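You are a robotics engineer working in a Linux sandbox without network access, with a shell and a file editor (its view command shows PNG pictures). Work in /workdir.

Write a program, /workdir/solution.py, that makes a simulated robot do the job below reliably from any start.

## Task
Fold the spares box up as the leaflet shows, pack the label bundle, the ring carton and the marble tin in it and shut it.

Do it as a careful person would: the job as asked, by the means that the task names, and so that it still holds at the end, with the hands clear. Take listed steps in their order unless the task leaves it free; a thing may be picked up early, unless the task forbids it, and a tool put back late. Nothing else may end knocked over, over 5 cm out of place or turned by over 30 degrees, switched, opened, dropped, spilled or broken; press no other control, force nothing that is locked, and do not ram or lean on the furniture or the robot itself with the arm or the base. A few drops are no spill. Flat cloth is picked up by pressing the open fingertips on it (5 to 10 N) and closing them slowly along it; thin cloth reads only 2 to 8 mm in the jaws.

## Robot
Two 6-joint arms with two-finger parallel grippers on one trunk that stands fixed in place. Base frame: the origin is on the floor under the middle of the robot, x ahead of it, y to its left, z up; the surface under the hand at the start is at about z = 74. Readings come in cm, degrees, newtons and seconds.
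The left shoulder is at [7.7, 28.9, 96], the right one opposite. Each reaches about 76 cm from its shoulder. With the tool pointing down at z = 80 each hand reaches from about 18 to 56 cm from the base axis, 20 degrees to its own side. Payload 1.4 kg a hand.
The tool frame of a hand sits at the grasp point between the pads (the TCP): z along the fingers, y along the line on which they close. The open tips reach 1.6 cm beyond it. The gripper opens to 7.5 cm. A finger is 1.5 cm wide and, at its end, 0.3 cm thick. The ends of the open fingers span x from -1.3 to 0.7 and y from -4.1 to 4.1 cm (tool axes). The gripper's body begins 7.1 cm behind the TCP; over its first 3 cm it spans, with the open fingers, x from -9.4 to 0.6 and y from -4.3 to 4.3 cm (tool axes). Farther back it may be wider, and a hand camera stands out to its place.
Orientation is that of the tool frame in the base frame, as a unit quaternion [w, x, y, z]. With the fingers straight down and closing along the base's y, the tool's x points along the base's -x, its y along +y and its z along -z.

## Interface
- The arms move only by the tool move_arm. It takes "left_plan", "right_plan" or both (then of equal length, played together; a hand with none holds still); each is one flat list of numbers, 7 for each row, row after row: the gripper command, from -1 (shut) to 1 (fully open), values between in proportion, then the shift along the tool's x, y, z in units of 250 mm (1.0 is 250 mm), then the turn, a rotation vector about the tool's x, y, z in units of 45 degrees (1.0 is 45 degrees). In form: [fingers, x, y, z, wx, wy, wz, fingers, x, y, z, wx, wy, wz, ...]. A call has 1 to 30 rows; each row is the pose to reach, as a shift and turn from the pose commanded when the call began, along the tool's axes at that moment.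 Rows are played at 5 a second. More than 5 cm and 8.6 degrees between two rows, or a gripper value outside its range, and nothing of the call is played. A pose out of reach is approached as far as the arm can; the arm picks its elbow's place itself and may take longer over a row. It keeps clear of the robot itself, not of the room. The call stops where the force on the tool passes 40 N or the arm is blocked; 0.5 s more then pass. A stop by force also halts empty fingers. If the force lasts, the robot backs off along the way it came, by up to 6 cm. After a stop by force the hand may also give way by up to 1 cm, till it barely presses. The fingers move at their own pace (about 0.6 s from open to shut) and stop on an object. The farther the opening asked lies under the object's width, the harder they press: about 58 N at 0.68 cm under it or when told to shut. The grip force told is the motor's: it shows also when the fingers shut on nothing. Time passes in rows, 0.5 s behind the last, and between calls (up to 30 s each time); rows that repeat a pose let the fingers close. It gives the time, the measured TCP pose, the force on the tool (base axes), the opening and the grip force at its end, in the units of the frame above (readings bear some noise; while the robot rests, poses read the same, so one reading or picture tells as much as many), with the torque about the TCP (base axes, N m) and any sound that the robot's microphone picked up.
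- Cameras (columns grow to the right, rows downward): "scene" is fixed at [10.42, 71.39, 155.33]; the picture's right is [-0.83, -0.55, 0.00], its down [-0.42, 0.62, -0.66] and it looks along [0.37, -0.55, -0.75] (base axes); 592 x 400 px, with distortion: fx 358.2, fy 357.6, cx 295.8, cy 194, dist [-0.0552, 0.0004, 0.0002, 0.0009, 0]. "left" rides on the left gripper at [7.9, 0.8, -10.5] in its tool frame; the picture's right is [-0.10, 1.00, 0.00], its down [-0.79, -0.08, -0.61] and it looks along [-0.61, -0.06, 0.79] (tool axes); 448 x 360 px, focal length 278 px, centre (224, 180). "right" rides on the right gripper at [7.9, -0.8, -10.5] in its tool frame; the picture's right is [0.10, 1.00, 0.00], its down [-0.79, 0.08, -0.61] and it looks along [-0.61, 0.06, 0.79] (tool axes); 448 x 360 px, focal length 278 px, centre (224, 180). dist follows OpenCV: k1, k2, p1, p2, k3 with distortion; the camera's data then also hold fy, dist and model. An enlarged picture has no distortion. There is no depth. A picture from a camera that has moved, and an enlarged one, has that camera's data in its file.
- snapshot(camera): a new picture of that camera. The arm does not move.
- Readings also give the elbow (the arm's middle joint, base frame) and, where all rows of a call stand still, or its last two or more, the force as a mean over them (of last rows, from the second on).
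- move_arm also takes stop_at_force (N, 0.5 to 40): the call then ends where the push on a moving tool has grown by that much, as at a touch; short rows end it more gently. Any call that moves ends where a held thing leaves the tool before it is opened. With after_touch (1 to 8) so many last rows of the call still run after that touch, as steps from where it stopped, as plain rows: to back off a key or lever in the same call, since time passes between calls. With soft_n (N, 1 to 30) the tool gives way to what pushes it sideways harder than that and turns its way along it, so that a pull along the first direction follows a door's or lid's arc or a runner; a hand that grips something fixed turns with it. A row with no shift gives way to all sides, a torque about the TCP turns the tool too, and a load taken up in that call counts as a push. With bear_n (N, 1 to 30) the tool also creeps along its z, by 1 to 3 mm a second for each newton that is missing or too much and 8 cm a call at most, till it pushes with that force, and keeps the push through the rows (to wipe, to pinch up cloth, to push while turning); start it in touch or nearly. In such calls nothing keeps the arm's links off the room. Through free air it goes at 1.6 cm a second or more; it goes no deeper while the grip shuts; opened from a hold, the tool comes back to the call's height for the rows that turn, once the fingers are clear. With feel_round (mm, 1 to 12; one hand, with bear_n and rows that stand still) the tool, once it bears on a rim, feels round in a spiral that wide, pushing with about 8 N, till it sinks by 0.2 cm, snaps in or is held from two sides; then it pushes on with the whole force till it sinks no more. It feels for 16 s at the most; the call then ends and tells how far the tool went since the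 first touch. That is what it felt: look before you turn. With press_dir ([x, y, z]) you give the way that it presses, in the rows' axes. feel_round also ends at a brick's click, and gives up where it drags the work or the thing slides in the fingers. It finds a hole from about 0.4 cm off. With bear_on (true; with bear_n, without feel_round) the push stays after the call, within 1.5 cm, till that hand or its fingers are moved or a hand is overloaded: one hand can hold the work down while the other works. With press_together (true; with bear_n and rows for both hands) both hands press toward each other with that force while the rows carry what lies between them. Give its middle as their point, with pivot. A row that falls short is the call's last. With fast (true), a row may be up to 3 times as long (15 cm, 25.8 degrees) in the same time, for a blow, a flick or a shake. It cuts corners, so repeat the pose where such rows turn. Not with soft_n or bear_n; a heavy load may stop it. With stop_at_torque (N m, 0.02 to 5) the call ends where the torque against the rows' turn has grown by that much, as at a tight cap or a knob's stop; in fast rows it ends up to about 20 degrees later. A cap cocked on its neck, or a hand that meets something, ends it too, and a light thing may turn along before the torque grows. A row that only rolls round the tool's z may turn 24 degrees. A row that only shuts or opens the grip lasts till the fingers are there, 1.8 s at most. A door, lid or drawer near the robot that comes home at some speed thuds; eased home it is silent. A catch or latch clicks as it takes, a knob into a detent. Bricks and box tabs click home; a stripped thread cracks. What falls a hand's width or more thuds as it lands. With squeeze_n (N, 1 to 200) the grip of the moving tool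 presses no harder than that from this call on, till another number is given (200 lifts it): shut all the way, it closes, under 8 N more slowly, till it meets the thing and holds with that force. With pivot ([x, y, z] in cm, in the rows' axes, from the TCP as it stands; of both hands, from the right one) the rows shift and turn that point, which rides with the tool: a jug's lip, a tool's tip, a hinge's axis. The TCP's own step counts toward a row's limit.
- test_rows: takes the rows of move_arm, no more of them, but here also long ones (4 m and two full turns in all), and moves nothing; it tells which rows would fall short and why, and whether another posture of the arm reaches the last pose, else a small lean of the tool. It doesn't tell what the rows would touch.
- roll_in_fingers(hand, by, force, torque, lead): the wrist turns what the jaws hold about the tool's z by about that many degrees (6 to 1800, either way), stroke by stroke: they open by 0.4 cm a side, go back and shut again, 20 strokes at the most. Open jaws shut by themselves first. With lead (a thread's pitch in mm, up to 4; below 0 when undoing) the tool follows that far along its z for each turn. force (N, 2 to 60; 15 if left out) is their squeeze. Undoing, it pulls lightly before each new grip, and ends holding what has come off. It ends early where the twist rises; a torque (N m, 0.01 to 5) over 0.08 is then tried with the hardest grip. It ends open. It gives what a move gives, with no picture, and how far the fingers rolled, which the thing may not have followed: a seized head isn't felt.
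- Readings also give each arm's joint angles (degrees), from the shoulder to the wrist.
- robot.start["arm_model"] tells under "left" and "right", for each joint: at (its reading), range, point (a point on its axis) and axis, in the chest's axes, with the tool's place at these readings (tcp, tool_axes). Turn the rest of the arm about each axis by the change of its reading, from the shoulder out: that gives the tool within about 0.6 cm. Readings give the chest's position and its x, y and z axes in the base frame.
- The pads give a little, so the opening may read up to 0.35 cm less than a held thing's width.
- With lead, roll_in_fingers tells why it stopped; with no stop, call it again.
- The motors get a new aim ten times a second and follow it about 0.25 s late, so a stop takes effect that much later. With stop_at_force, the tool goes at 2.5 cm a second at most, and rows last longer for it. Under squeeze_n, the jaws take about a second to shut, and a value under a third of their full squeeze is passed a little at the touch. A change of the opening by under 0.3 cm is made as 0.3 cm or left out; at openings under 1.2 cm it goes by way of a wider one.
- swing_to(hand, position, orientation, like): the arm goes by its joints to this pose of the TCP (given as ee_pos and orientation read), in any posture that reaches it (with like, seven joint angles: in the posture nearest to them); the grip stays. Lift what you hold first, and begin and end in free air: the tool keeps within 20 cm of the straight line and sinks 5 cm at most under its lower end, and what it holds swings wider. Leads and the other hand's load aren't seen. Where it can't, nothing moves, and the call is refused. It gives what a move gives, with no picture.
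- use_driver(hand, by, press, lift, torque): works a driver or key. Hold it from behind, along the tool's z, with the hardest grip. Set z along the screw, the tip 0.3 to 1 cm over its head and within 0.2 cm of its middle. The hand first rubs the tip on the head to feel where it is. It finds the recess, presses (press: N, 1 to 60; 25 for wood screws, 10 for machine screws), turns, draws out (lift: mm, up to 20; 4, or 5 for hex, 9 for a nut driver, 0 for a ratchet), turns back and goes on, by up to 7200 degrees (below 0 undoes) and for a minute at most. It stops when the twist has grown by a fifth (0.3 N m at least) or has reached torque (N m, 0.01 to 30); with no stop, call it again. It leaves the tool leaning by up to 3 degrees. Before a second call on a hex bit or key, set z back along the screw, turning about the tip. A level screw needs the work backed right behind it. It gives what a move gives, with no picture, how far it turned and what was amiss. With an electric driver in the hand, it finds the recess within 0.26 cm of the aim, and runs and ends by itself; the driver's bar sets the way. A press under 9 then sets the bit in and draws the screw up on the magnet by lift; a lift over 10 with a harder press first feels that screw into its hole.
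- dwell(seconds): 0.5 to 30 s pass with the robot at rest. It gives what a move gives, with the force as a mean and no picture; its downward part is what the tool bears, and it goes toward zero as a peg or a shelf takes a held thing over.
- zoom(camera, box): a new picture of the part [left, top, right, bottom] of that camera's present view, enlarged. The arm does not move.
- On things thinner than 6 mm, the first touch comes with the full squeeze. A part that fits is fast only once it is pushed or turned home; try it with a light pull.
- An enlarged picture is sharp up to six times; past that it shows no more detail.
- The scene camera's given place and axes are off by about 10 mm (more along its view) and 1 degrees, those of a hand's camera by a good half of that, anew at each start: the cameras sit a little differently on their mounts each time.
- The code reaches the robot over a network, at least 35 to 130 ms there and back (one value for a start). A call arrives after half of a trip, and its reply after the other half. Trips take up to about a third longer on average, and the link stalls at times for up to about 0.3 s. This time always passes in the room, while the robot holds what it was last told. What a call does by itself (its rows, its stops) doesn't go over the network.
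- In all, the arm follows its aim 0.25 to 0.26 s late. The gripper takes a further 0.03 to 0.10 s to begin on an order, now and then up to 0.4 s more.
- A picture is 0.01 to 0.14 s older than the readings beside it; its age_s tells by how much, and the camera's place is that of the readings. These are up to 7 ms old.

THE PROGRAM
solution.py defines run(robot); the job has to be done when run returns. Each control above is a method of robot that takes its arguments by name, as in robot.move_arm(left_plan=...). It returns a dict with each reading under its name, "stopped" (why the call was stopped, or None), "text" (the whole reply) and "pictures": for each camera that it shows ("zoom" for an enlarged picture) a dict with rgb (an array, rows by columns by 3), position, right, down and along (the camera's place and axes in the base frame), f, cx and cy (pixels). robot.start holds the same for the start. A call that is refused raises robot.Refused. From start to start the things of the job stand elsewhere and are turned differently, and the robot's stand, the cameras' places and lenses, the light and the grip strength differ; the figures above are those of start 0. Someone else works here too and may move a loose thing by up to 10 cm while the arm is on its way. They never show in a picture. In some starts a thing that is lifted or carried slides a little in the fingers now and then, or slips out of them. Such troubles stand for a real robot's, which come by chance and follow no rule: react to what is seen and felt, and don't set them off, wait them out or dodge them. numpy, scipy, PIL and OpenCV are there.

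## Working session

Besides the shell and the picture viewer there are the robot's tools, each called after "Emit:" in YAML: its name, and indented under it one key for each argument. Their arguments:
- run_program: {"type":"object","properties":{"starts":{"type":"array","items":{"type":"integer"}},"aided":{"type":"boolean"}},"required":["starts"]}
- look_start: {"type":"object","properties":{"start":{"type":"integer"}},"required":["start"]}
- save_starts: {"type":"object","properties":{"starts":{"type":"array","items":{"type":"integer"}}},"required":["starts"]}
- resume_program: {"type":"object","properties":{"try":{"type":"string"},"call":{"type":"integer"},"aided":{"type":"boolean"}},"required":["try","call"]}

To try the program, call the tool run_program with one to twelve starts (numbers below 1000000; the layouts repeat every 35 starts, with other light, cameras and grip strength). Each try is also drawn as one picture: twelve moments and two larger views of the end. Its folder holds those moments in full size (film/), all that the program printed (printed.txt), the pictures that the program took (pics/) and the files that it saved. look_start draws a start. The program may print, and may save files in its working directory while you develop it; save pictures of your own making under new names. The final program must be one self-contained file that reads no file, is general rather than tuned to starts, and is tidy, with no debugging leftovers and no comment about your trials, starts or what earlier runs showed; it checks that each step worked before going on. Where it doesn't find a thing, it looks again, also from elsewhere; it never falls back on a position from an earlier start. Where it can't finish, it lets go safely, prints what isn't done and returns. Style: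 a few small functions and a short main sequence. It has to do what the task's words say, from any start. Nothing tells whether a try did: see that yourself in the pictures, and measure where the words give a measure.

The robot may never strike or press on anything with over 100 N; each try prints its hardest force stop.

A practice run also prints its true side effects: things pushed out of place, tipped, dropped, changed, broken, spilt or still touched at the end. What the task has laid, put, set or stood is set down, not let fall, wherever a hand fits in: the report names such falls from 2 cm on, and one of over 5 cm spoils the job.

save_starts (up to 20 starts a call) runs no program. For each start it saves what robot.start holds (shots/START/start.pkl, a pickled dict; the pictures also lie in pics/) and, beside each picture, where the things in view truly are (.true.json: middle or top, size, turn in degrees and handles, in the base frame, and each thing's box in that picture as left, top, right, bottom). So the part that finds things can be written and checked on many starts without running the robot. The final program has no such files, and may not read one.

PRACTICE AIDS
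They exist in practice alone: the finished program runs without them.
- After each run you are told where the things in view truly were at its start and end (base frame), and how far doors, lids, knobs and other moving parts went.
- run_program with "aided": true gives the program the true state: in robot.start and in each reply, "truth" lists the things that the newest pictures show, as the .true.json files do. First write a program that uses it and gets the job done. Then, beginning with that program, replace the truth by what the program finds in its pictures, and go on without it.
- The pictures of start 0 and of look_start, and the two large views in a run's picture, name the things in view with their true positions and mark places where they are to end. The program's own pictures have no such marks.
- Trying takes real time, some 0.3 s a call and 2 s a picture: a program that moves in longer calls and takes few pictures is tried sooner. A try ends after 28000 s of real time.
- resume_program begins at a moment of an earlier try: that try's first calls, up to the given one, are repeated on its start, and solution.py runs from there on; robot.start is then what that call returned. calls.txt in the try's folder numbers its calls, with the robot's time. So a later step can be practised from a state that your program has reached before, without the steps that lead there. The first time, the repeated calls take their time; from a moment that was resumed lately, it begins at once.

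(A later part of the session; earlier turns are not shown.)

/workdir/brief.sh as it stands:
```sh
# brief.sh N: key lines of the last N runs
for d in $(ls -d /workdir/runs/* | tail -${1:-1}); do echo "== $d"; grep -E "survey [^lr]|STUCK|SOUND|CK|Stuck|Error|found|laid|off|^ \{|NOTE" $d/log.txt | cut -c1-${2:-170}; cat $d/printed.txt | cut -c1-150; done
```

Emit:
run_program:
  starts: [0,1,2,4,6,7]
  aided: true

```text
start 0: the program ran to its end; ended at 621 s after 270 calls; force stops 1, the hardest at 40 N; side effects: none; picture: runs/098_start0/film.png
truly, at the start (base frame, cm): spares box middle [41.7, 13.0, 74.1], turned 29.0 degrees; label bundle middle [62.3, -26.2, 74.9], turned 152.0 degrees; spares box inside top [41.7, 13.2, 74.3], turned 29.0 degrees; ring carton middle [43.5, -22.5, 75.0], turned 95.0 degrees; marble tin middle [30.0, -28.0, 75.0], turned -134.0 degrees; spares box left side middle [30.6, 6.8, 74.1], turned to 0.0 degrees (shut 90.0, open 0.0); spindle gear middle [43.9, -33.5, 77.5], turned -90.0 degrees; spares box left back ear middle [25.4, 15.9, 74.1], turned to 0.0 degrees (shut 90.0, open 0.0); spares box back wall middle [36.6, 22.3, 74.1], turned to -0.0 degrees (shut 90.0, open 0.0); big gear middle [34.4, -41.5, 77.0], turned -90.0 degrees; spares box left front ear middle [35.7, -2.4, 74.1], turned to -0.0 degrees (shut 90.0, open 0.0); spares box front wall middle [46.9, 3.8, 74.1], turned to -0.0 degrees (shut 90.0, open 0.0); spindle gear middle [52.4, -33.5, 77.5], turned -90.0 degrees; spares box left lid wing middle [21.3, 25.6, 74.1], turned to 0.0 degrees (shut 90.0, open 0.0); spares box wall top middle [48.4, 1.2, 74.1], turned to -0.0 degrees (shut 90.0, open 0.0); idler gear middle [45.4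, -42.5, 75.4], turned -90.0 degrees
truly, at the end (base frame, cm): spares box middle [54.3, -9.5, 75.8], turned 145.0 degrees; spares box inside top [54.2, -9.6, 76.0], turned 145.0 degrees; spares box right side middle [45.5, -3.4, 76.7], turned to 84.1 degrees (shut 90.0, open 0.0); spares box right back ear middle [43.5, -11.2, 77.5], turned to 90.6 degrees (shut 90.0, open 0.0); spares box right front ear middle [52.3, 1.4, 77.5], turned to 86.0 degrees (shut 90.0, open 0.0); spares box inner wall middle [59.5, -0.4, 81.9], turned to 71.4 degrees (shut 90.0, open 0.0); spares box back wall middle [48.2, -18.0, 76.5], turned to 14.9 degrees (shut 90.0, open 0.0); spares box front wall middle [59.7, -1.3, 77.6], turned to 42.9 degrees (shut 90.0, open 0.0); spares box right lid wing middle [32.6, -19.2, 77.6], turned to 9.4 degrees (shut 90.0, open 0.0); spares box left back ear middle [55.9, -19.9, 80.4], turned to 89.2 degrees (shut 90.0, open 0.0); spares box left side middle [62.7, -15.4, 80.2], turned to 76.3 degrees (shut 90.0, open 0.0); spares box lid middle [42.3, -25.7, 79.1], turned to 0.4 degrees (shut 90.0, open 0.0); spares box left lid wing middle [51.5, -32.6, 81.2], turned to 1.6 degrees (shut 90.0, open 0.0); leaflet middle [77.9, 15.4, 87.3], turned -82.0 degrees
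truly, parts that move: spares box left side turns from 90 (shut) to 0 (open) degrees: 0 at the start, 0 to 147.6 on the way, 76.3 at the end; spares box left back ear turns from 90 (shut) to 0 (open) degrees: 0 at the start, -30.4 to 164.3 on the way, 89.2 at the end; spares box back wall turns from 90 (shut) to 0 (open) degrees: -0 at the start, -0.6 to 51.4 on the way, 14.9 at the end; spares box left front ear turns from 90 (shut) to 0 (open) degrees: -0 at the start, -30.4 to 149.6 on the way, 83.8 at the end; spares box front wall turns from 90 (shut) to 0 (open) degrees: -0 at the start, -0.1 to 80.4 on the way, 42.9 at the end; spares box left lid wing turns from 90 (shut) to 0 (open) degrees: 0 at the start, 0 to 1.6 on the way, 1.6 at the end; spares box wall top turns from 90 (shut) to 0 (open) degrees: -0 at the start, -5.1 to 112.1 on the way, 15.9 at the end; spares box lid turns from 90 (shut) to 0 (open) degrees: -0 at the start, -47.9 to 12.9 on the way, 0.4 at the end
Trying again to roll the inner wall in: stopped in row 5 (left hand): the force on the tool passed its limit at 40 N (the readings are from after the stop); the commanded pose is now the measured one
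Trying again to roll the inner wall in: stopped in row 9 (right hand): the held thing left the tool; the commanded pose is now the measured one
Trying again to roll the inner wall in: a pose was out of reach

start 1: the program ran to its end; ended at 627 s after 283 calls; force stops 0; side effects: bm pinion0 was pushed out of place; picture: runs/098_start1/film.png
truly, at the start (base frame, cm): spares box middle [31.5, 5.2, 74.1], turned 32.0 degrees; label bundle middle [40.5, -20.3, 74.9], turned 73.0 degrees; spares box inside top [31.4, 5.3, 74.3], turned 32.0 degrees; ring carton middle [61.9, -9.5, 75.0], turned 106.0 degrees; marble tin middle [31.5, -22.4, 75.0], turned 92.0 degrees; spindle gear middle [33.9, -33.5, 77.5], turned -90.0 degrees; spares box inner wall middle [40.4, -8.7, 74.1], turned to -0.0 degrees (shut 90.0, open 0.0); spares box left front ear middle [26.4, -10.5, 74.1], turned to -0.0 degrees (shut 90.0, open 0.0); spares box back wall middle [25.9, 14.1, 74.1], turned to -0.0 degrees (shut 90.0, open 0.0); spares box wall top middle [38.8, -6.3, 74.1], turned to -0.0 degrees (shut 90.0, open 0.0); spindle gear middle [42.4, -33.5, 77.5], turned -90.0 degrees; spares box left side middle [20.7, -1.7, 74.1], turned to 0.0 degrees (shut 90.0, open 0.0); spares box front wall middle [37.2, -3.7, 74.1], turned to -0.0 degrees (shut 90.0, open 0.0); spares box lid middle [20.5, 22.6, 74.1], turned to -0.0 degrees (shut 90.0, open 0.0); spares box right side middle [42.4, 12.1, 74.1], turned to 0.0 degrees (shut 90.0, open 0.0); spares box right back ear middle [36.7, 20.9, 74.1], turned to 0.0 degrees (shut 90.0, open 0.0)
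truly, at the end (base frame, cm): spares box middle [49.2, -7.8, 75.7], turned 150.0 degrees; spares box inside top [49.1, -7.9, 75.9], turned 150.0 degrees; spares box right front ear middle [46.5, 2.9, 77.4], turned to 87.0 degrees (shut 90.0, open 0.0); spares box inner wall middle [53.8, 1.2, 81.4], turned to 72.3 degrees (shut 90.0, open 0.0); spares box right side middle [40.1, -2.3, 77.2], turned to 84.1 degrees (shut 90.0, open 0.0); spares box wall top middle [54.8, 2.6, 79.3], turned to 17.9 degrees (shut 90.0, open 0.0); spares box left front ear middle [59.6, -4.5, 79.1], turned to 82.6 degrees (shut 90.0, open 0.0); spares box front wall middle [54.0, 0.7, 77.2], turned to 48.6 degrees (shut 90.0, open 0.0); spares box left side middle [58.0, -12.8, 79.5], turned to 83.1 degrees (shut 90.0, open 0.0); spares box right back ear middle [38.7, -10.2, 78.2], turned to 89.8 degrees (shut 90.0, open 0.0); spares box left back ear middle [51.3, -18.6, 80.0], turned to 72.5 degrees (shut 90.0, open 0.0); spares box back wall middle [43.8, -16.8, 76.7], turned to 8.9 degrees (shut 90.0, open 0.0); leaflet middle [65.5, 23.0, 87.3], turned -91.0 degrees; spares box right lid wing middle [28.4, -19.4, 77.9], turned to 1.2 degrees (shut 90.0, open 0.0); spares box lid middle [38.7, -25.1, 79.0], turned to 2.0 degrees (shut 90.0, open 0.0); spares box left lid wing middle [48.5, -31.2, 80.5], turned to 1.2 degrees (shut 90.0, open 0.0)
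truly, parts that move: spares box inner wall turns from 90 (shut) to 0 (open) degrees: -0 at the start, -0 to 124.2 on the way, 72.3 at the end; spares box left front ear turns from 90 (shut) to 0 (open) degrees: -0 at the start, -27.9 to 150.9 on the way, 82.6 at the end; spares box back wall turns from 90 (shut) to 0 (open) degrees: -0 at the start, -1 to 19.8 on the way, 8.9 at the end; spares box wall top turns from 90 (shut) to 0 (open) degrees: -0 at the start, -0.8 to 111 on the way, 17.9 at the end; spares box left side turns from 90 (shut) to 0 (open) degrees: 0 at the start, 0 to 147 on the way, 83.1 at the end; spares box front wall turns from 90 (shut) to 0 (open) degrees: -0 at the start, -0 to 90.4 on the way, 48.6 at the end; spares box lid turns from 90 (shut) to 0 (open) degrees: -0 at the start, -0 to 8.6 on the way, 2 at the end; spares box right side turns from 90 (shut) to 0 (open) degrees: 0 at the start, 0 to 143 on the way, 84.1 at the end
Trying again to roll the inner wall in: stopped in row 24 (right hand): the held thing left the tool; the commanded pose is now the measured one
Trying again to roll the inner wall in: stopped in row 9 (right hand): the held thing left the tool; the commanded pose is now the measured one
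Trying again to roll the inner wall in: a pose was out of reach

start 2: the program ran to its end; ended at 661 s after 287 calls; force stops 1, the hardest at 48 N; side effects: none; picture: runs/098_start2/film.png
truly, at the start (base frame, cm): spares box middle [47.1, 8.2, 74.1], turned 19.0 degrees; label bundle middle [72.2, -13.6, 74.9], turned -3.0 degrees; spares box inside top [47.0, 8.3, 74.3], turned 19.0 degrees; ring carton middle [49.9, -20.5, 75.0], turned 115.0 degrees; marble tin middle [38.3, -17.4, 75.0], turned -80.0 degrees; spares box left back ear middle [31.6, 13.9, 74.1], turned to 0.0 degrees (shut 90.0, open 0.0); spares box left side middle [35.0, 4.0, 74.1], turned to 0.0 degrees (shut 90.0, open 0.0); spares box left lid wing middle [29.2, 24.2, 74.1], turned to 0.0 degrees (shut 90.0, open 0.0); spares box back wall middle [43.6, 18.2, 74.1], turned to -0.0 degrees (shut 90.0, open 0.0); spares box lid middle [40.4, 27.7, 74.1], turned to -0.0 degrees (shut 90.0, open 0.0); spares box left front ear middle [38.4, -5.9, 74.1], turned to -0.0 degrees (shut 90.0, open 0.0); spindle gear middle [48.9, -28.5, 77.5], turned -90.0 degrees; big gear middle [39.4, -36.5, 77.0], turned -90.0 degrees; spares box lid flap middle [37.3, 36.7, 74.1], turned to 0.0 degrees (shut 90.0, open 0.0); spares box front wall middle [50.5, -1.9, 74.1], turned to -0.0 degrees (shut 90.0, open 0.0); spares box right back ear middle [55.8, 22.2, 74.1], turned to 0.0 degrees (shut 90.0, open 0.0)
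truly, at the end (base frame, cm): label bundle middle [72.2, -13.6, 74.9], turned -3.0 degrees; ring carton middle [49.9, -20.5, 75.0], turned 115.0 degrees; marble tin middle [38.4, -17.6, 75.0], turned -81.0 degrees; spindle gear middle [48.9, -28.5, 77.5], turned -90.0 degrees; spindle gear middle [57.4, -28.5, 77.5], turned -90.0 degrees; big gear middle [39.4, -36.5, 77.0], turned -90.0 degrees; idler gear middle [50.4, -37.5, 75.4], turned -90.0 degrees; crank middle [64.4, -38.4, 77.8], turned -90.0 degrees; crank rest middle [64.4, -38.5, 75.4], turned -90.0 degrees; leaflet middle [79.5, 15.2, 87.3], turned -75.0 degrees
truly, parts that move: spares box left back ear turns from 90 (shut) to 0 (open) degrees: 0 at the start, -28.1 to 165 on the way, 89.3 at the end; spares box left side turns from 90 (shut) to 0 (open) degrees: 0 at the start, -0.6 to 147.1 on the way, 83.4 at the end; spares box left lid wing turns from 90 (shut) to 0 (open) degrees: 0 at the start, 0 to 0 on the way, 0 at the end; spares box back wall turns from 90 (shut) to 0 (open) degrees: -0 at the start, -3.3 to 6.9 on the way, -2.1 at the end; spares box lid turns from 90 (shut) to 0 (open) degrees: -0 at the start, -0.3 to 6.5 on the way, 3 at the end; spares box left front ear turns from 90 (shut) to 0 (open) degrees: -0 at the start, -28.2 to 149.8 on the way, 81.9 at the end; spares box lid flap turns from 90 (shut) to 0 (open) degrees: 0 at the start, 0 to 0.9 on the way, 0.8 at the end; spares box front wall turns from 90 (shut) to 0 (open) degrees: -0 at the start, -0 to 89.8 on the way, 37.2 at the end
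Trying again to roll the inner wall in: stopped in row 16 (right hand): the held thing left the tool; the commanded pose is now the measured one
Trying again to roll the inner wall in: stopped in row 9 (right hand): the held thing left the tool; the commanded pose is now the measured one
Trying again to roll the inner wall in: stopped in row 12 (right hand): the force on the tool passed its limit at 48 N (the readings are from after the stop); the commanded pose is now the measured one

start 4: the program ran to its end; ended at 610 s after 260 calls; force stops 0; side effects: sp box inner is still touched; picture: runs/098_start4/film.png
truly, at the start (base frame, cm): spares box middle [45.4, 15.8, 74.1], turned 9.0 degrees; label bundle middle [56.2, -7.8, 74.9], turned -160.0 degrees; spares box inside top [45.3, 15.9, 74.3], turned 9.0 degrees; ring carton middle [46.5, -17.4, 75.0], turned -21.0 degrees; marble tin middle [37.4, -20.9, 75.0], turned -89.0 degrees; spares box back wall middle [43.7, 26.2, 74.1], turned to -0.0 degrees (shut 90.0, open 0.0); spares box left back ear middle [31.1, 24.2, 74.1], turned to 0.0 degrees (shut 90.0, open 0.0); spares box left side middle [32.7, 13.8, 74.1], turned to 0.0 degrees (shut 90.0, open 0.0); spares box left lid wing middle [30.5, 34.7, 74.1], turned to 0.0 degrees (shut 90.0, open 0.0); spares box lid middle [42.2, 36.1, 74.1], turned to 0.0 degrees (shut 90.0, open 0.0); spares box left front ear middle [34.3, 3.4, 74.1], turned to -0.0 degrees (shut 90.0, open 0.0); spares box front wall middle [47.0, 5.3, 74.1], turned to -0.0 degrees (shut 90.0, open 0.0); spares box right back ear middle [56.4, 28.1, 74.1], turned to 0.0 degrees (shut 90.0, open 0.0); spares box right side middle [58.0, 17.7, 74.1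], turned to 0.0 degrees (shut 90.0, open 0.0); spares box wall top middle [47.4, 2.3, 74.1], turned to -0.0 degrees (shut 90.0, open 0.0); big gear middle [39.4, -36.5, 77.0], turned -90.0 degrees
truly, at the end (base frame, cm): spares box middle [16.5, 1.4, 37.0], turned 94.0 degrees; label bundle middle [56.2, -7.8, 74.9], turned -160.0 degrees; spares box inside top [16.4, 1.4, 36.8], turned 94.0 degrees; ring carton middle [46.5, -17.4, 75.0], turned -21.0 degrees; marble tin middle [37.4, -20.9, 75.0], turned -89.0 degrees; spindle gear middle [48.9, -28.5, 77.5], turned -90.0 degrees; spindle gear middle [57.4, -28.5, 77.5], turned -90.0 degrees; big gear middle [39.4, -36.5, 77.0], turned -90.0 degrees; idler gear middle [50.4, -37.5, 75.4], turned -90.0 degrees
truly, parts that move: spares box back wall turns from 90 (shut) to 0 (open) degrees: -0 at the start, -0.6 to 4.5 on the way, -0.4 at the end; spares box left back ear turns from 90 (shut) to 0 (open) degrees: 0 at the start, -48.6 to 166 on the way, 91.1 at the end; spares box left side turns from 90 (shut) to 0 (open) degrees: 0 at the start, -0.1 to 152.3 on the way, 88.3 at the end; spares box left lid wing turns from 90 (shut) to 0 (open) degrees: 0 at the start, 0 to 0 on the way, 0 at the end; spares box lid turns from 90 (shut) to 0 (open) degrees: 0 at the start, -1.5 to 1.9 on the way, -1.5 at the end; spares box left front ear turns from 90 (shut) to 0 (open) degrees: -0 at the start, -48.6 to 150.6 on the way, 85.7 at the end; spares box front wall turns from 90 (shut) to 0 (open) degrees: -0 at the start, -0 to 80.6 on the way, 49.1 at the end; spares box right back ear turns from 90 (shut) to 0 (open) degrees: 0 at the start, -22 to 160.8 on the way, 88 at the end
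Trying again to roll the inner wall in: a pose was out of reach

start 6: the program ran to its end; ended at 611 s after 258 calls; force stops 0; side effects: sp box inner is still touched; sp box flap is still touched; picture: runs/098_start6/film.png
truly, at the start (base frame, cm): spares box middle [40.2, 6.3, 74.1], turned 14.0 degrees; label bundle middle [55.2, -16.8, 74.9], turned -139.0 degrees; spares box inside top [40.2, 6.4, 74.3], turned 14.0 degrees; ring carton middle [44.0, -24.4, 75.0], turned -12.0 degrees; marble tin middle [31.1, -27.8, 75.0], turned -100.0 degrees; spares box left side middle [27.8, 3.2, 74.1], turned to 0.0 degrees (shut 90.0, open 0.0); spares box left back ear middle [25.3, 13.4, 74.1], turned to 0.0 degrees (shut 90.0, open 0.0); spares box left front ear middle [30.3, -7.0, 74.1], turned to -0.0 degrees (shut 90.0, open 0.0); spares box inner wall middle [44.1, -9.8, 74.1], turned to -0.0 degrees (shut 90.0, open 0.0); spares box wall top middle [43.4, -6.9, 74.1], turned to -0.0 degrees (shut 90.0, open 0.0); spares box back wall middle [37.7, 16.5, 74.1], turned to -0.0 degrees (shut 90.0, open 0.0); spares box front wall middle [42.7, -4.0, 74.1], turned to -0.0 degrees (shut 90.0, open 0.0); spindle gear middle [43.9, -38.5, 77.5], turned -90.0 degrees; spares box left lid wing middle [23.8, 23.8, 74.1], turned to 0.0 degrees (shut 90.0, open 0.0); spares box lid middle [35.3, 26.3, 74.1], turned to -0.0 degrees (shut 90.0, open 0.0); spindle gear middle [52.4, -38.5, 77.5], turned -90.0 degrees
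truly, at the end (base frame, cm): spares box middle [32.3, 6.8, 79.8], turned 81.0 degrees; label bundle middle [55.2, -16.8, 74.9], turned -139.0 degrees; spares box inside top [32.1, 6.8, 79.9], turned 81.0 degrees; ring carton middle [44.0, -24.4, 75.0], turned -12.0 degrees; marble tin middle [31.1, -27.8, 75.0], turned -100.0 degrees; spares box inner wall middle [36.9, 4.6, 91.0], turned to 69.2 degrees (shut 90.0, open 0.0); spares box right side middle [32.3, 16.9, 83.2], turned to 85.8 degrees (shut 90.0, open 0.0); spares box wall top middle [39.4, 4.4, 90.0], turned to 17.9 degrees (shut 90.0, open 0.0); spares box front wall middle [39.0, 4.8, 87.1], turned to 42.1 degrees (shut 90.0, open 0.0); spares box right front ear middle [37.8, 12.5, 87.6], turned to 86.3 degrees (shut 90.0, open 0.0); spares box right back ear middle [25.6, 15.5, 78.5], turned to 86.9 degrees (shut 90.0, open 0.0); spares box left side middle [29.1, -3.5, 80.7], turned to 83.2 degrees (shut 90.0, open 0.0); spares box back wall middle [24.1, 8.8, 73.5], turned to -2.7 degrees (shut 90.0, open 0.0); spares box left back ear middle [23.4, 0.8, 76.8], turned to 89.1 degrees (shut 90.0, open 0.0); spares box right lid wing middle [18.2, 22.4, 68.3], turned to 1.4 degrees (shut 90.0, open 0.0); spares box lid middle [16.7, 10.8, 67.0], turned to -2.4 degrees (shut 90.0, open 0.0)
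truly, parts that move: spares box left side turns from 90 (shut) to 0 (open) degrees: 0 at the start, 0 to 146.7 on the way, 83.2 at the end; spares box left back ear turns from 90 (shut) to 0 (open) degrees: 0 at the start, -27.9 to 163.2 on the way, 89.1 at the end; spares box left front ear turns from 90 (shut) to 0 (open) degrees: -0 at the start, -27.9 to 150.4 on the way, 83.6 at the end; spares box inner wall turns from 90 (shut) to 0 (open) degrees: -0 at the start, -0.7 to 117.9 on the way, 69.2 at the end; spares box wall top turns from 90 (shut) to 0 (open) degrees: -0 at the start, -0.5 to 111.4 on the way, 17.9 at the end; spares box back wall turns from 90 (shut) to 0 (open) degrees: -0 at the start, -2.7 to 5.4 on the way, -2.7 at the end; spares box front wall turns from 90 (shut) to 0 (open) degrees: -0 at the start, -0 to 79.8 on the way, 42.1 at the end; spares box left lid wing turns from 90 (shut) to 0 (open) degrees: 0 at the start, 0 to 0.1 on the way, 0 at the end
Trying again to roll the inner wall in: stopped in row 3 (right hand): the held thing left the tool; the commanded pose is now the measured one
Trying again to roll the inner wall in: stopped in row 3 (right hand): the held thing left the tool; the commanded pose is now the measured one
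Trying again to roll the inner wall in: a pose was out of reach

start 7: the program ran to its end; ended at 108 s after 58 calls; force stops 0; side effects: sp box is still touched; picture: runs/098_start7/film.png
truly, at the start (base frame, cm): spares box middle [35.8, 14.3, 74.1], turned -27.0 degrees; label bundle middle [47.6, -20.7, 74.9], turned 87.0 degrees; spares box inside top [35.9, 14.4, 74.3], turned -27.0 degrees; ring carton middle [38.7, -21.0, 75.0], turned 90.0 degrees; marble tin middle [20.9, -23.7, 75.0], turned -169.0 degrees; spindle gear middle [33.9, -33.5, 77.5], turned -90.0 degrees; spindle gear middle [42.4, -33.5, 77.5], turned -90.0 degrees; idler gear middle [35.4, -42.5, 75.4], turned -90.0 degrees; spares box front wall middle [31.0, 4.9, 74.1], turned to -0.0 degrees (shut 90.0, open 0.0); spares box wall top middle [29.6, 2.2, 74.1], turned to -0.0 degrees (shut 90.0, open 0.0); big gear middle [24.4, -41.5, 77.0], turned -90.0 degrees; crank middle [49.4, -43.4, 77.8], turned -90.0 degrees; spares box left front ear middle [19.6, 10.8, 74.1], turned to -0.0 degrees (shut 90.0, open 0.0); spares box inner wall middle [28.3, -0.4, 74.1], turned to -0.0 degrees (shut 90.0, open 0.0); crank rest middle [49.4, -43.5, 75.4], turned -90.0 degrees; spares box left side middle [24.4, 20.1, 74.1], turned to 0.0 degrees (shut 90.0, open 0.0)
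truly, at the end (base frame, cm): spares box middle [37.0, 15.0, 74.1], turned -4.0 degrees; spares box inside top [37.0, 15.2, 74.3], turned -4.0 degrees; marble tin middle [20.9, -23.7, 75.0], turned -169.0 degrees; spares box right side middle [49.8, 14.1, 74.2], turned to 0.0 degrees (shut 90.0, open 0.0); spares box left front ear middle [23.4, 5.6, 74.2], turned to 0.0 degrees (shut 90.0, open 0.0); spares box left side middle [24.2, 16.0, 74.2], turned to 0.0 degrees (shut 90.0, open 0.0); spares box back wall middle [37.8, 25.6, 74.1], turned to 0.0 degrees (shut 90.0, open 0.0); spares box right back ear middle [50.6, 24.5, 74.2], turned to 0.0 degrees (shut 90.0, open 0.0); spares box front wall middle [36.2, 4.5, 74.2], turned to 0.0 degrees (shut 90.0, open 0.0); spares box right front ear middle [49.0, 3.6, 74.2], turned to 0.0 degrees (shut 90.0, open 0.0); spares box wall top middle [36.0, 1.5, 74.2], turned to -0.1 degrees (shut 90.0, open 0.0); spares box inner wall middle [35.7, -1.4, 74.2], turned to 0.1 degrees (shut 90.0, open 0.0); spares box left back ear middle [25.1, 26.5, 74.2], turned to 0.0 degrees (shut 90.0, open 0.0); spares box lid middle [38.6, 35.6, 74.1], turned to -0.0 degrees (shut 90.0, open 0.0); spares box right lid wing middle [50.3, 35.0, 74.2], turned to 0.1 degrees (shut 90.0, open 0.0); spares box left lid wing middle [26.9, 36.8, 74.2], turned to 0.1 degrees (shut 90.0, open 0.0)
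truly, parts that move: spares box front wall turns from 90 (shut) to 0 (open) degrees: -0 at the start, -0 to -0 on the way, 0 at the end; spares box wall top turns from 90 (shut) to 0 (open) degrees: -0 at the start, -0.1 to -0 on the way, -0.1 at the end; spares box left front ear turns from 90 (shut) to 0 (open) degrees: -0 at the start, -0 to -0 on the way, 0 at the end; spares box inner wall turns from 90 (shut) to 0 (open) degrees: -0 at the start, -0 to 0.1 on the way, 0.1 at the end; spares box left side turns from 90 (shut) to 0 (open) degrees: 0 at the start, 0 to 0 on the way, 0 at the end; spares box back wall turns from 90 (shut) to 0 (open) degrees: -0 at the start, -0 to -0 on the way, 0 at the end; spares box left back ear turns from 90 (shut) to 0 (open) degrees: 0 at the start, 0 to 0 on the way, 0 at the end; spares box lid turns from 90 (shut) to 0 (open) degrees: 0 at the start, 0 to 0 on the way, -0 at the end
```

```bash
cd /workdir && ./brief.sh 6 130
```

```text
== /workdir/runs/098_start0
found 41.8,14.1,74.0 29.52192686184371 
laid 38.0,15.0,74.0 2.5831759440164457 
off -0.5,0.2,0.0 0.1894210738126607
67 survey [38.3,14.2 3] 
CK cal 67
NOTE grip 5 u -4.9 z -0.7 4.6(-6) 8.2(-5) 9.4(-5) 9.8(-5) 12.0(-6) 13.5(-5) 16.5(-5)
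86 survey [38.4,14.0 3] ls=3
NOTE pry 4.0
106 survey [39.3,14.0 6] ls=84 lbe=-13 lfe=-13
113 survey [38.8,14.7 3] 
NOTE pry 3.5
133 survey [38.4,14.8 3] rbe=-7 rs=81 rfe=-7
146 survey [38.2,14.8 2] rbe=-10 rs=85 rfe=-10
CK sides 146
178 survey [38.3,14.9 3] ls=80 lfe=84
CK ears 188
NOTE pry 3.7
205 survey [38.3,14.8 2] fw=36 wt=27 iw=2
219 survey [38.5,14.9 2] fw=20 wt=58 iw=6
239 survey [35.8,4.2 81 T36] ls=89 lbe=90 bw=1 lfe=87 fw=59 wt=-0 rbe=91 rs=89 iw=118 rfe=87
STUCK stopped in row 5 (left hand): the force on the tool passed its limit at 40 N (the readings are from after the stop); the com
248 survey [35.8,-2.4 89 T26] ls=84 bw=16 lfe=84 fw=45 wt=14 ld=-28 rlw=9 rs=85 iw=72
STUCK stopped in row 9 (right hand): the held thing left the tool; the commanded pose is now the measured one []
265 survey [45.3,-9.1 149 T33] ls=76 bw=24 lfe=108 fw=54 wt=17 ld=-11 rs=76 iw=96 rfe=107
STUCK a pose was out of reach ['ched as far as the arm can: row 18 (row 18: the arm would meet the other arm; short by 1.6 cm and 
STUCK stopped in row 8 (left hand): the arm was blocked (arm near the other arm); the commanded pose is now the measured one ['oac
run:38 fold_front:1163 achieve:1116 let_go:734 mb:36 move_both:528 Stuck('stopped in row 8 (left hand): the arm was blocked (arm n
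Trying again to roll the inner wall in: stopped in row 5 (left hand): the force on the tool passed its limit at 40 N (the readings are from after the 
Trying again to roll the inner wall in: stopped in row 9 (right hand): the held thing left the tool; the commanded pose is now the measured one
Trying again to roll the inner wall in: a pose was out of reach
== /workdir/runs/098_start1
found 30.0,5.1,74.0 29.981359065156553 
laid 36.8,14.5,74.0 2.0014159504242732 
off -1.4,0.0,0.0 0.3893163873041896
55 survey [38.2,13.9 7] 
CK cal 55
62 survey [39.0,14.8 2] 
NOTE grip 5 u -5.1 z -0.0 3.3(-4) 6.3(-4) 0.2(-0)
NOTE grip 7 u -5.0 z -0.0 1.3(-6) 5.2(-7) 8.6(-4) 8.8(-7) 11.1(-7) 13.2(-7) 0.1(1)
NOTE grip 9 u -4.9 z -0.0 2.8(-9) 5.3(-8) 8.1(-8) 11.3(-8) 11.6(-8) 11.9(-9) 13.2(-8) 14.3(-8) -0.0(1)
103 survey [39.3,14.5 4] 
110 survey [39.3,14.9 2] 
NOTE pry 3.7
130 survey [39.7,14.6 3] lfe=-11 ls=83 lbe=-11
NOTE pry 3.3
150 survey [39.5,14.7 3] rs=81 rbe=-4 rfe=-4
163 survey [39.4,14.7 3] rs=84 rbe=-6 rfe=-6
CK sides 163
195 survey [39.5,14.7 4] lfe=83 ls=79
205 survey [39.4,14.7 3] rs=84 rfe=87
CK ears 205
NOTE pry 3.6
222 survey [39.4,14.6 3] iw=3 wt=25 fw=36
236 survey [39.7,14.6 2] iw=7 wt=58 fw=21
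256 survey [36.5,6.0 76 T25] iw=117 lfe=88 bw=2 wt=1 ls=90 fw=70 ld=2 rs=90 rfe=88
STUCK stopped in row 24 (right hand): the held thing left the tool; the commanded pose is now the measured one ['ar as the arm can
264 survey [39.5,3.8 72] iw=72 lfe=83 bw=-0 wt=31 ls=83 fw=50 ld=0 rs=84 lf=-1 rfe=87 llw=1 lbe=89
STUCK stopped in row 9 (right hand): the held thing left the tool; the commanded pose is now the measured one []
281 survey [45.9,-4.4 150 T29] iw=104 lfe=109 bw=6 wt=11 ls=84 fw=60 ld=5 rfe=102 lbe=72
STUCK a pose was out of reach ['ched as far as the arm can: row 16 (row 16: the arm would meet the other arm; short by 1.6 cm and 
STUCK a pose was out of reach ['oached as far as the arm can: row 1 (row 1: the arm would meet the other arm; short by 2.0 cm and 
run:38 fold_front:1163 achieve:1115 recover:536 mb:36 move_both:528 Stuck('a pose was out of reach')
Trying again to roll the inner wall in: stopped in row 24 (right hand): the held thing left the tool; the commanded pose is now the measured one
Trying again to roll the inner wall in: stopped in row 9 (right hand): the held thing left the tool; the commanded pose is now the measured one
Trying again to roll the inner wall in: a pose was out of reach
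== /workdir/runs/098_start2
found 48.2,9.0,74.0 17.90659129561914 
laid 37.7,14.4,74.0 1.826840338438801 
off -0.1,-0.2,0.0 0.6843593093350115
55 survey [38.4,13.9 5] 
CK cal 55
62 survey [38.1,15.0 1] 
NOTE grip 5 u -5.1 z -0.9 3.3(-5) 6.3(-4) 9.6(-3) 10.1(-5) 11.5(-6) 12.3(-6) 13.4(-7) 15.4(-5) 17.2(-7)
83 survey [38.2,14.9 2] ls=5
NOTE pry 3.8
103 survey [39.2,14.5 6] lbe=-11 ls=83 lfe=-11
110 survey [38.3,15.1 1] 
NOTE pry 3.4
130 survey [38.1,15.2 1] rbe=-7 rs=81 rfe=-7
143 survey [37.8,15.3 1] rbe=-11 rs=86 rfe=-11
CK sides 143
175 survey [38.0,15.3 1] ls=80 lfe=82
CK ears 185
NOTE pry 3.7
202 survey [38.0,15.2 1] fw=36 iw=2 wt=25
216 survey [38.1,15.3 1] fw=21 iw=7 wt=58
STUCK stopped in row 16 (right hand): the held thing left the tool; the commanded pose is now the measured one []
240 survey [38.6,7.2 -7] ls=84 fw=44 iw=70 wt=35
STUCK stopped in row 9 (right hand): the held thing left the tool; the commanded pose is now the measured one []
256 survey [38.4,7.5 -8] lbe=90 fw=48 rs=88 wt=24 rfe=86
276 survey [33.2,-3.1 72 T50] ld=3 fw=31 rbe=90 rs=86 iw=102 wt=13 rfe=87
STUCK stopped in row 12 (right hand): the force on the tool passed its limit at 48 N (the readings are from after the stop); the c
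SOUND heard: thud, thud
287 survey [9.8,-39.5 124 T171] bw=-2 fw=37 rbe=73 rs=80 rlw=1 iw=55 wt=17 rfe=80
run:38 fold_front:1163 achieve:1119 Stuck("couldn't roll the inner wall in")
Trying again to roll the inner wall in: stopped in row 16 (right hand): the held thing left the tool; the commanded pose is now the measured one
Trying again to roll the inner wall in: stopped in row 9 (right hand): the held thing left the tool; the commanded pose is now the measured one
Trying again to roll the inner wall in: stopped in row 12 (right hand): the force on the tool passed its limit at 48 N (the readings are from after th
== /workdir/runs/098_start4
found 46.6,15.7,74.0 10.738637427324988 
laid 38.4,14.9,74.0 3.005636657044754 
off -0.3,0.6,0.0 1.110051871732213
67 survey [38.4,15.3 2] 
CK cal 67
NOTE grip 5 u -4.8 z -0.8 3.9(-6) 6.5(-5) 8.4(-6) 13.0(-6) 14.0(-6) 14.4(-6) 15.1(-6) 18.8(-6)
87 survey [38.5,15.1 3] ls=5
94 survey [38.3,14.5 0] 
NOTE pry 3.2
115 survey [39.1,14.3 3] lbe=-23 ls=85 lfe=-23
122 survey [38.6,14.3 2] 
NOTE pry 3.3
142 survey [38.2,14.5 2] rbe=-5 rs=81 rfe=-5
155 survey [38.0,14.6 2] rbe=-8 rs=84 rfe=-8
CK sides 155
187 survey [38.1,14.6 2] ls=85 lfe=-17
197 survey [38.3,14.7 3] ls=81 lfe=83
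207 survey [38.2,14.7 2] rs=85 rfe=87
CK ears 207
NOTE pry 3.8
224 survey [38.3,14.6 2] fw=37 wt=24 iw=2
238 survey [38.3,14.9 2] fw=21 wt=59 iw=6
258 survey [35.6,3.2 82 T46] lbe=91 ls=88 ld=-2 lfe=86 fw=50 rbe=88 rs=88 wt=-1 iw=119 rfe=86
STUCK a pose was out of reach ['ched as far as the arm can: row 19 (row 19: the arm would meet the other arm; short by 0.4 cm and 
SOUND heard: thud, thud
STUCK stopped in row 2 (left hand): the arm was blocked (arm near the other arm); the commanded pose is now the measured one ['oac
run:38 fold_front:1163 achieve:1115 recover:536 mb:36 move_both:528 Stuck('stopped in row 2 (left hand): the arm was blocked (arm 
Trying again to roll the inner wall in: a pose was out of reach
== /workdir/runs/098_start6
found 41.8,6.4,74.0 14.028170282933687 
laid 37.2,14.5,74.0 0.9388133231687261 
off 0.3,0.3,0.0 0.8641930294848272
49 survey [36.7,13.6 2] 
CK cal 49
NOTE grip 5 u -4.9 z -0.7 4.2(-5) 8.0(-5) 9.0(-5) 9.7(-6) 11.5(-6) 13.9(-5) 14.1(-5) 16.6(-5)
69 survey [36.7,13.5 3] ls=2
NOTE pry 4.1
89 survey [37.4,13.2 5] ls=83 lbe=-11 lfe=-11
96 survey [37.6,14.5 1] 
NOTE pry 3.4
116 survey [37.3,14.6 1] rbe=-7 rs=81 rfe=-7
129 survey [37.1,14.7 1] rbe=-10 rs=85 rfe=-10
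CK sides 129
171 survey [37.2,14.7 2] ls=80 lfe=83
CK ears 181
NOTE pry 3.7
198 survey [37.3,14.7 2] iw=2 wt=25 fw=36
212 survey [37.1,15.0 2] iw=6 wt=58 fw=20
STUCK stopped in row 3 (right hand): the held thing left the tool; the commanded pose is now the measured one []
224 survey [36.8,15.7 1] ls=79 iw=5 fw=28 rs=85
STUCK stopped in row 3 (right hand): the held thing left the tool; the commanded pose is now the measured one []
236 survey [36.4,16.6 1] fw=29
256 survey [33.8,6.4 79 T39] ls=88 lfe=86 iw=117 wt=0 fw=56 ld=2 rs=88
STUCK a pose was out of reach ['ched as far as the arm can: row 21 (row 21: the arm would meet the other arm; short by 0.6 cm and 
STUCK stopped in row 2 (left hand): the arm was blocked (arm near the other arm); the commanded pose is now the measured one ['oac
run:38 fold_front:1163 achieve:1115 recover:536 mb:36 move_both:528 Stuck('stopped in row 2 (left hand): the arm was blocked (arm 
Trying again to roll the inner wall in: stopped in row 3 (right hand): the held thing left the tool; the commanded pose is now the measured one
Trying again to roll the inner wall in: stopped in row 3 (right hand): the held thing left the tool; the commanded pose is now the measured one
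Trying again to roll the inner wall in: a pose was out of reach
== /workdir/runs/098_start7
found 36.2,13.9,74.0 -27.216891553036103 
laid 37.8,14.5,74.0 -2.276490877234939 
off 0.0,0.1,0.0 0.018321616834947818
55 survey [37.0,15.1 -4] 
CK cal 55
STUCK a pose was out of reach ['ched as far as the arm can: row 10 (row 10: the arm would meet the other arm; short by 1.0 cm and 
run:35 probe:22 come_in:724 move:513 mb:36 move_both:528 Stuck('a pose was out of reach')
```

```bash
cd /workdir; ls; wc -l parts/*.py dev.py mock.py solution.py; cat solution.py
```

```text
__pycache__
brief.sh
build.sh
coll.py
core.py
dev.py
devlib.py
fitk.py
kin.py
last.sh
lay.py
mock.py
mont.py
my
parts
pics
plan.py
rect.py
rect2.py
runs
shots
solution.py
start0
t1.py
t10.py
t11.py
t12.py
t13.py
t14.py
t15.py
t16.py
t17.py
t18.py
t19.py
t2.py
t20.py
t21.py
t3.py
t4.py
t5.py
t6.py
t7.py
t8.py
t9.py
tmp
vis.py
  133 parts/1_geo.py
  253 parts/2_vis.py
  167 parts/3_ctl.py
  138 parts/4_cal.py
   13 parts/4z_survey.py
  294 parts/5_fold.py
  105 parts/6_lid.py
   68 parts/8_job.py
  110 dev.py
   54 mock.py
   39 solution.py
 1374 total
import sys; sys.path.insert(0,'/workdir')
from dev import *
core.measure_box=measure_cheat
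def an(): return D.now.get('left side',{}).get('now',-1)
def trial(L,grip):
    L.grip=grip; at,length=L.at,L.length
    L.meet_edge(); u,z=L.tip(); shift=u+length
    def e(angle):
        c, s, up = np.cos(np.radians(angle)), np.sin(np.radians(angle)), np.interp(angle, (0, 2, 12), (-1.5, 1, 2.7))
        return at(shift - length * c, z + length * s, grip * c + up * s, up * c - 0.7 * grip * s)
    a0=0; out=[]
    for top in range(8,40,3):
        L.move(*map(e,np.linspace(a0,top,2))); a0=top; out.append('%s(%.0f)'%(an(),(L.hinge.R.T@L.arm.force)[0]))
        if L.tip()[0]>shift-length+1.7 or an()>15.5: break
    log('NOTE grip',grip,'u %.1f z %.1f'%(u,z),*out)
    if an()>5: L.move(e(a0*.5),e(2),at(-6.3,0))
    else: L.move(at(L.tip()[0]-1,4.5))
    L.move(at(-6.5,3)); return float(out[-1].split('(')[0])>15
def probe(b):
    hold_down(b, b.left, (6, 0), 260, 18, 0, 28, 255, (-3, 0))
    L=Lever(b, b.right, ("side", -1), -4.5, 5.3, -90, 5.3, 10.5)
    come_in(b, L.arm, L.at(2 - L.length, 8, step=2.5, width=3), L.at(1 - L.length, 3.5, step=2, width=5))
    for g in (5,7,9):
        if trial(L,g): break
    let_go(b,b.left,b.right); survey(b)
_pry=Lever.pry
def pry(L,e): h=_pry(L,e); log('NOTE pry %.1f'%h); return h
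Lever.pry=pry
@guard
def run(robot):
    b=fresh(robot); D.verbose=False
    find_blank(b); log('found',fm(b.box.t),b.box.yaw,angs())
    lay_out(b,on_table(37.5,15,0)); log('laid',fm(b.box.t),b.box.yaw,angs())
    park(b,b.right); gauge(b,b.left,2.5); park(b,b.left); gauge(b,b.right,.01); park(b,b.right)
    survey(b); save(b,'cal'); line_up(b,15); probe(b); D.verbose=True
    fold_sides(b); save(b,'sides')
    fold_ears(b); save(b,'ears')
    fold_front(b); save(b,'front')
    line_up(b,3,37.2); save(b,'shifted'); state()
```

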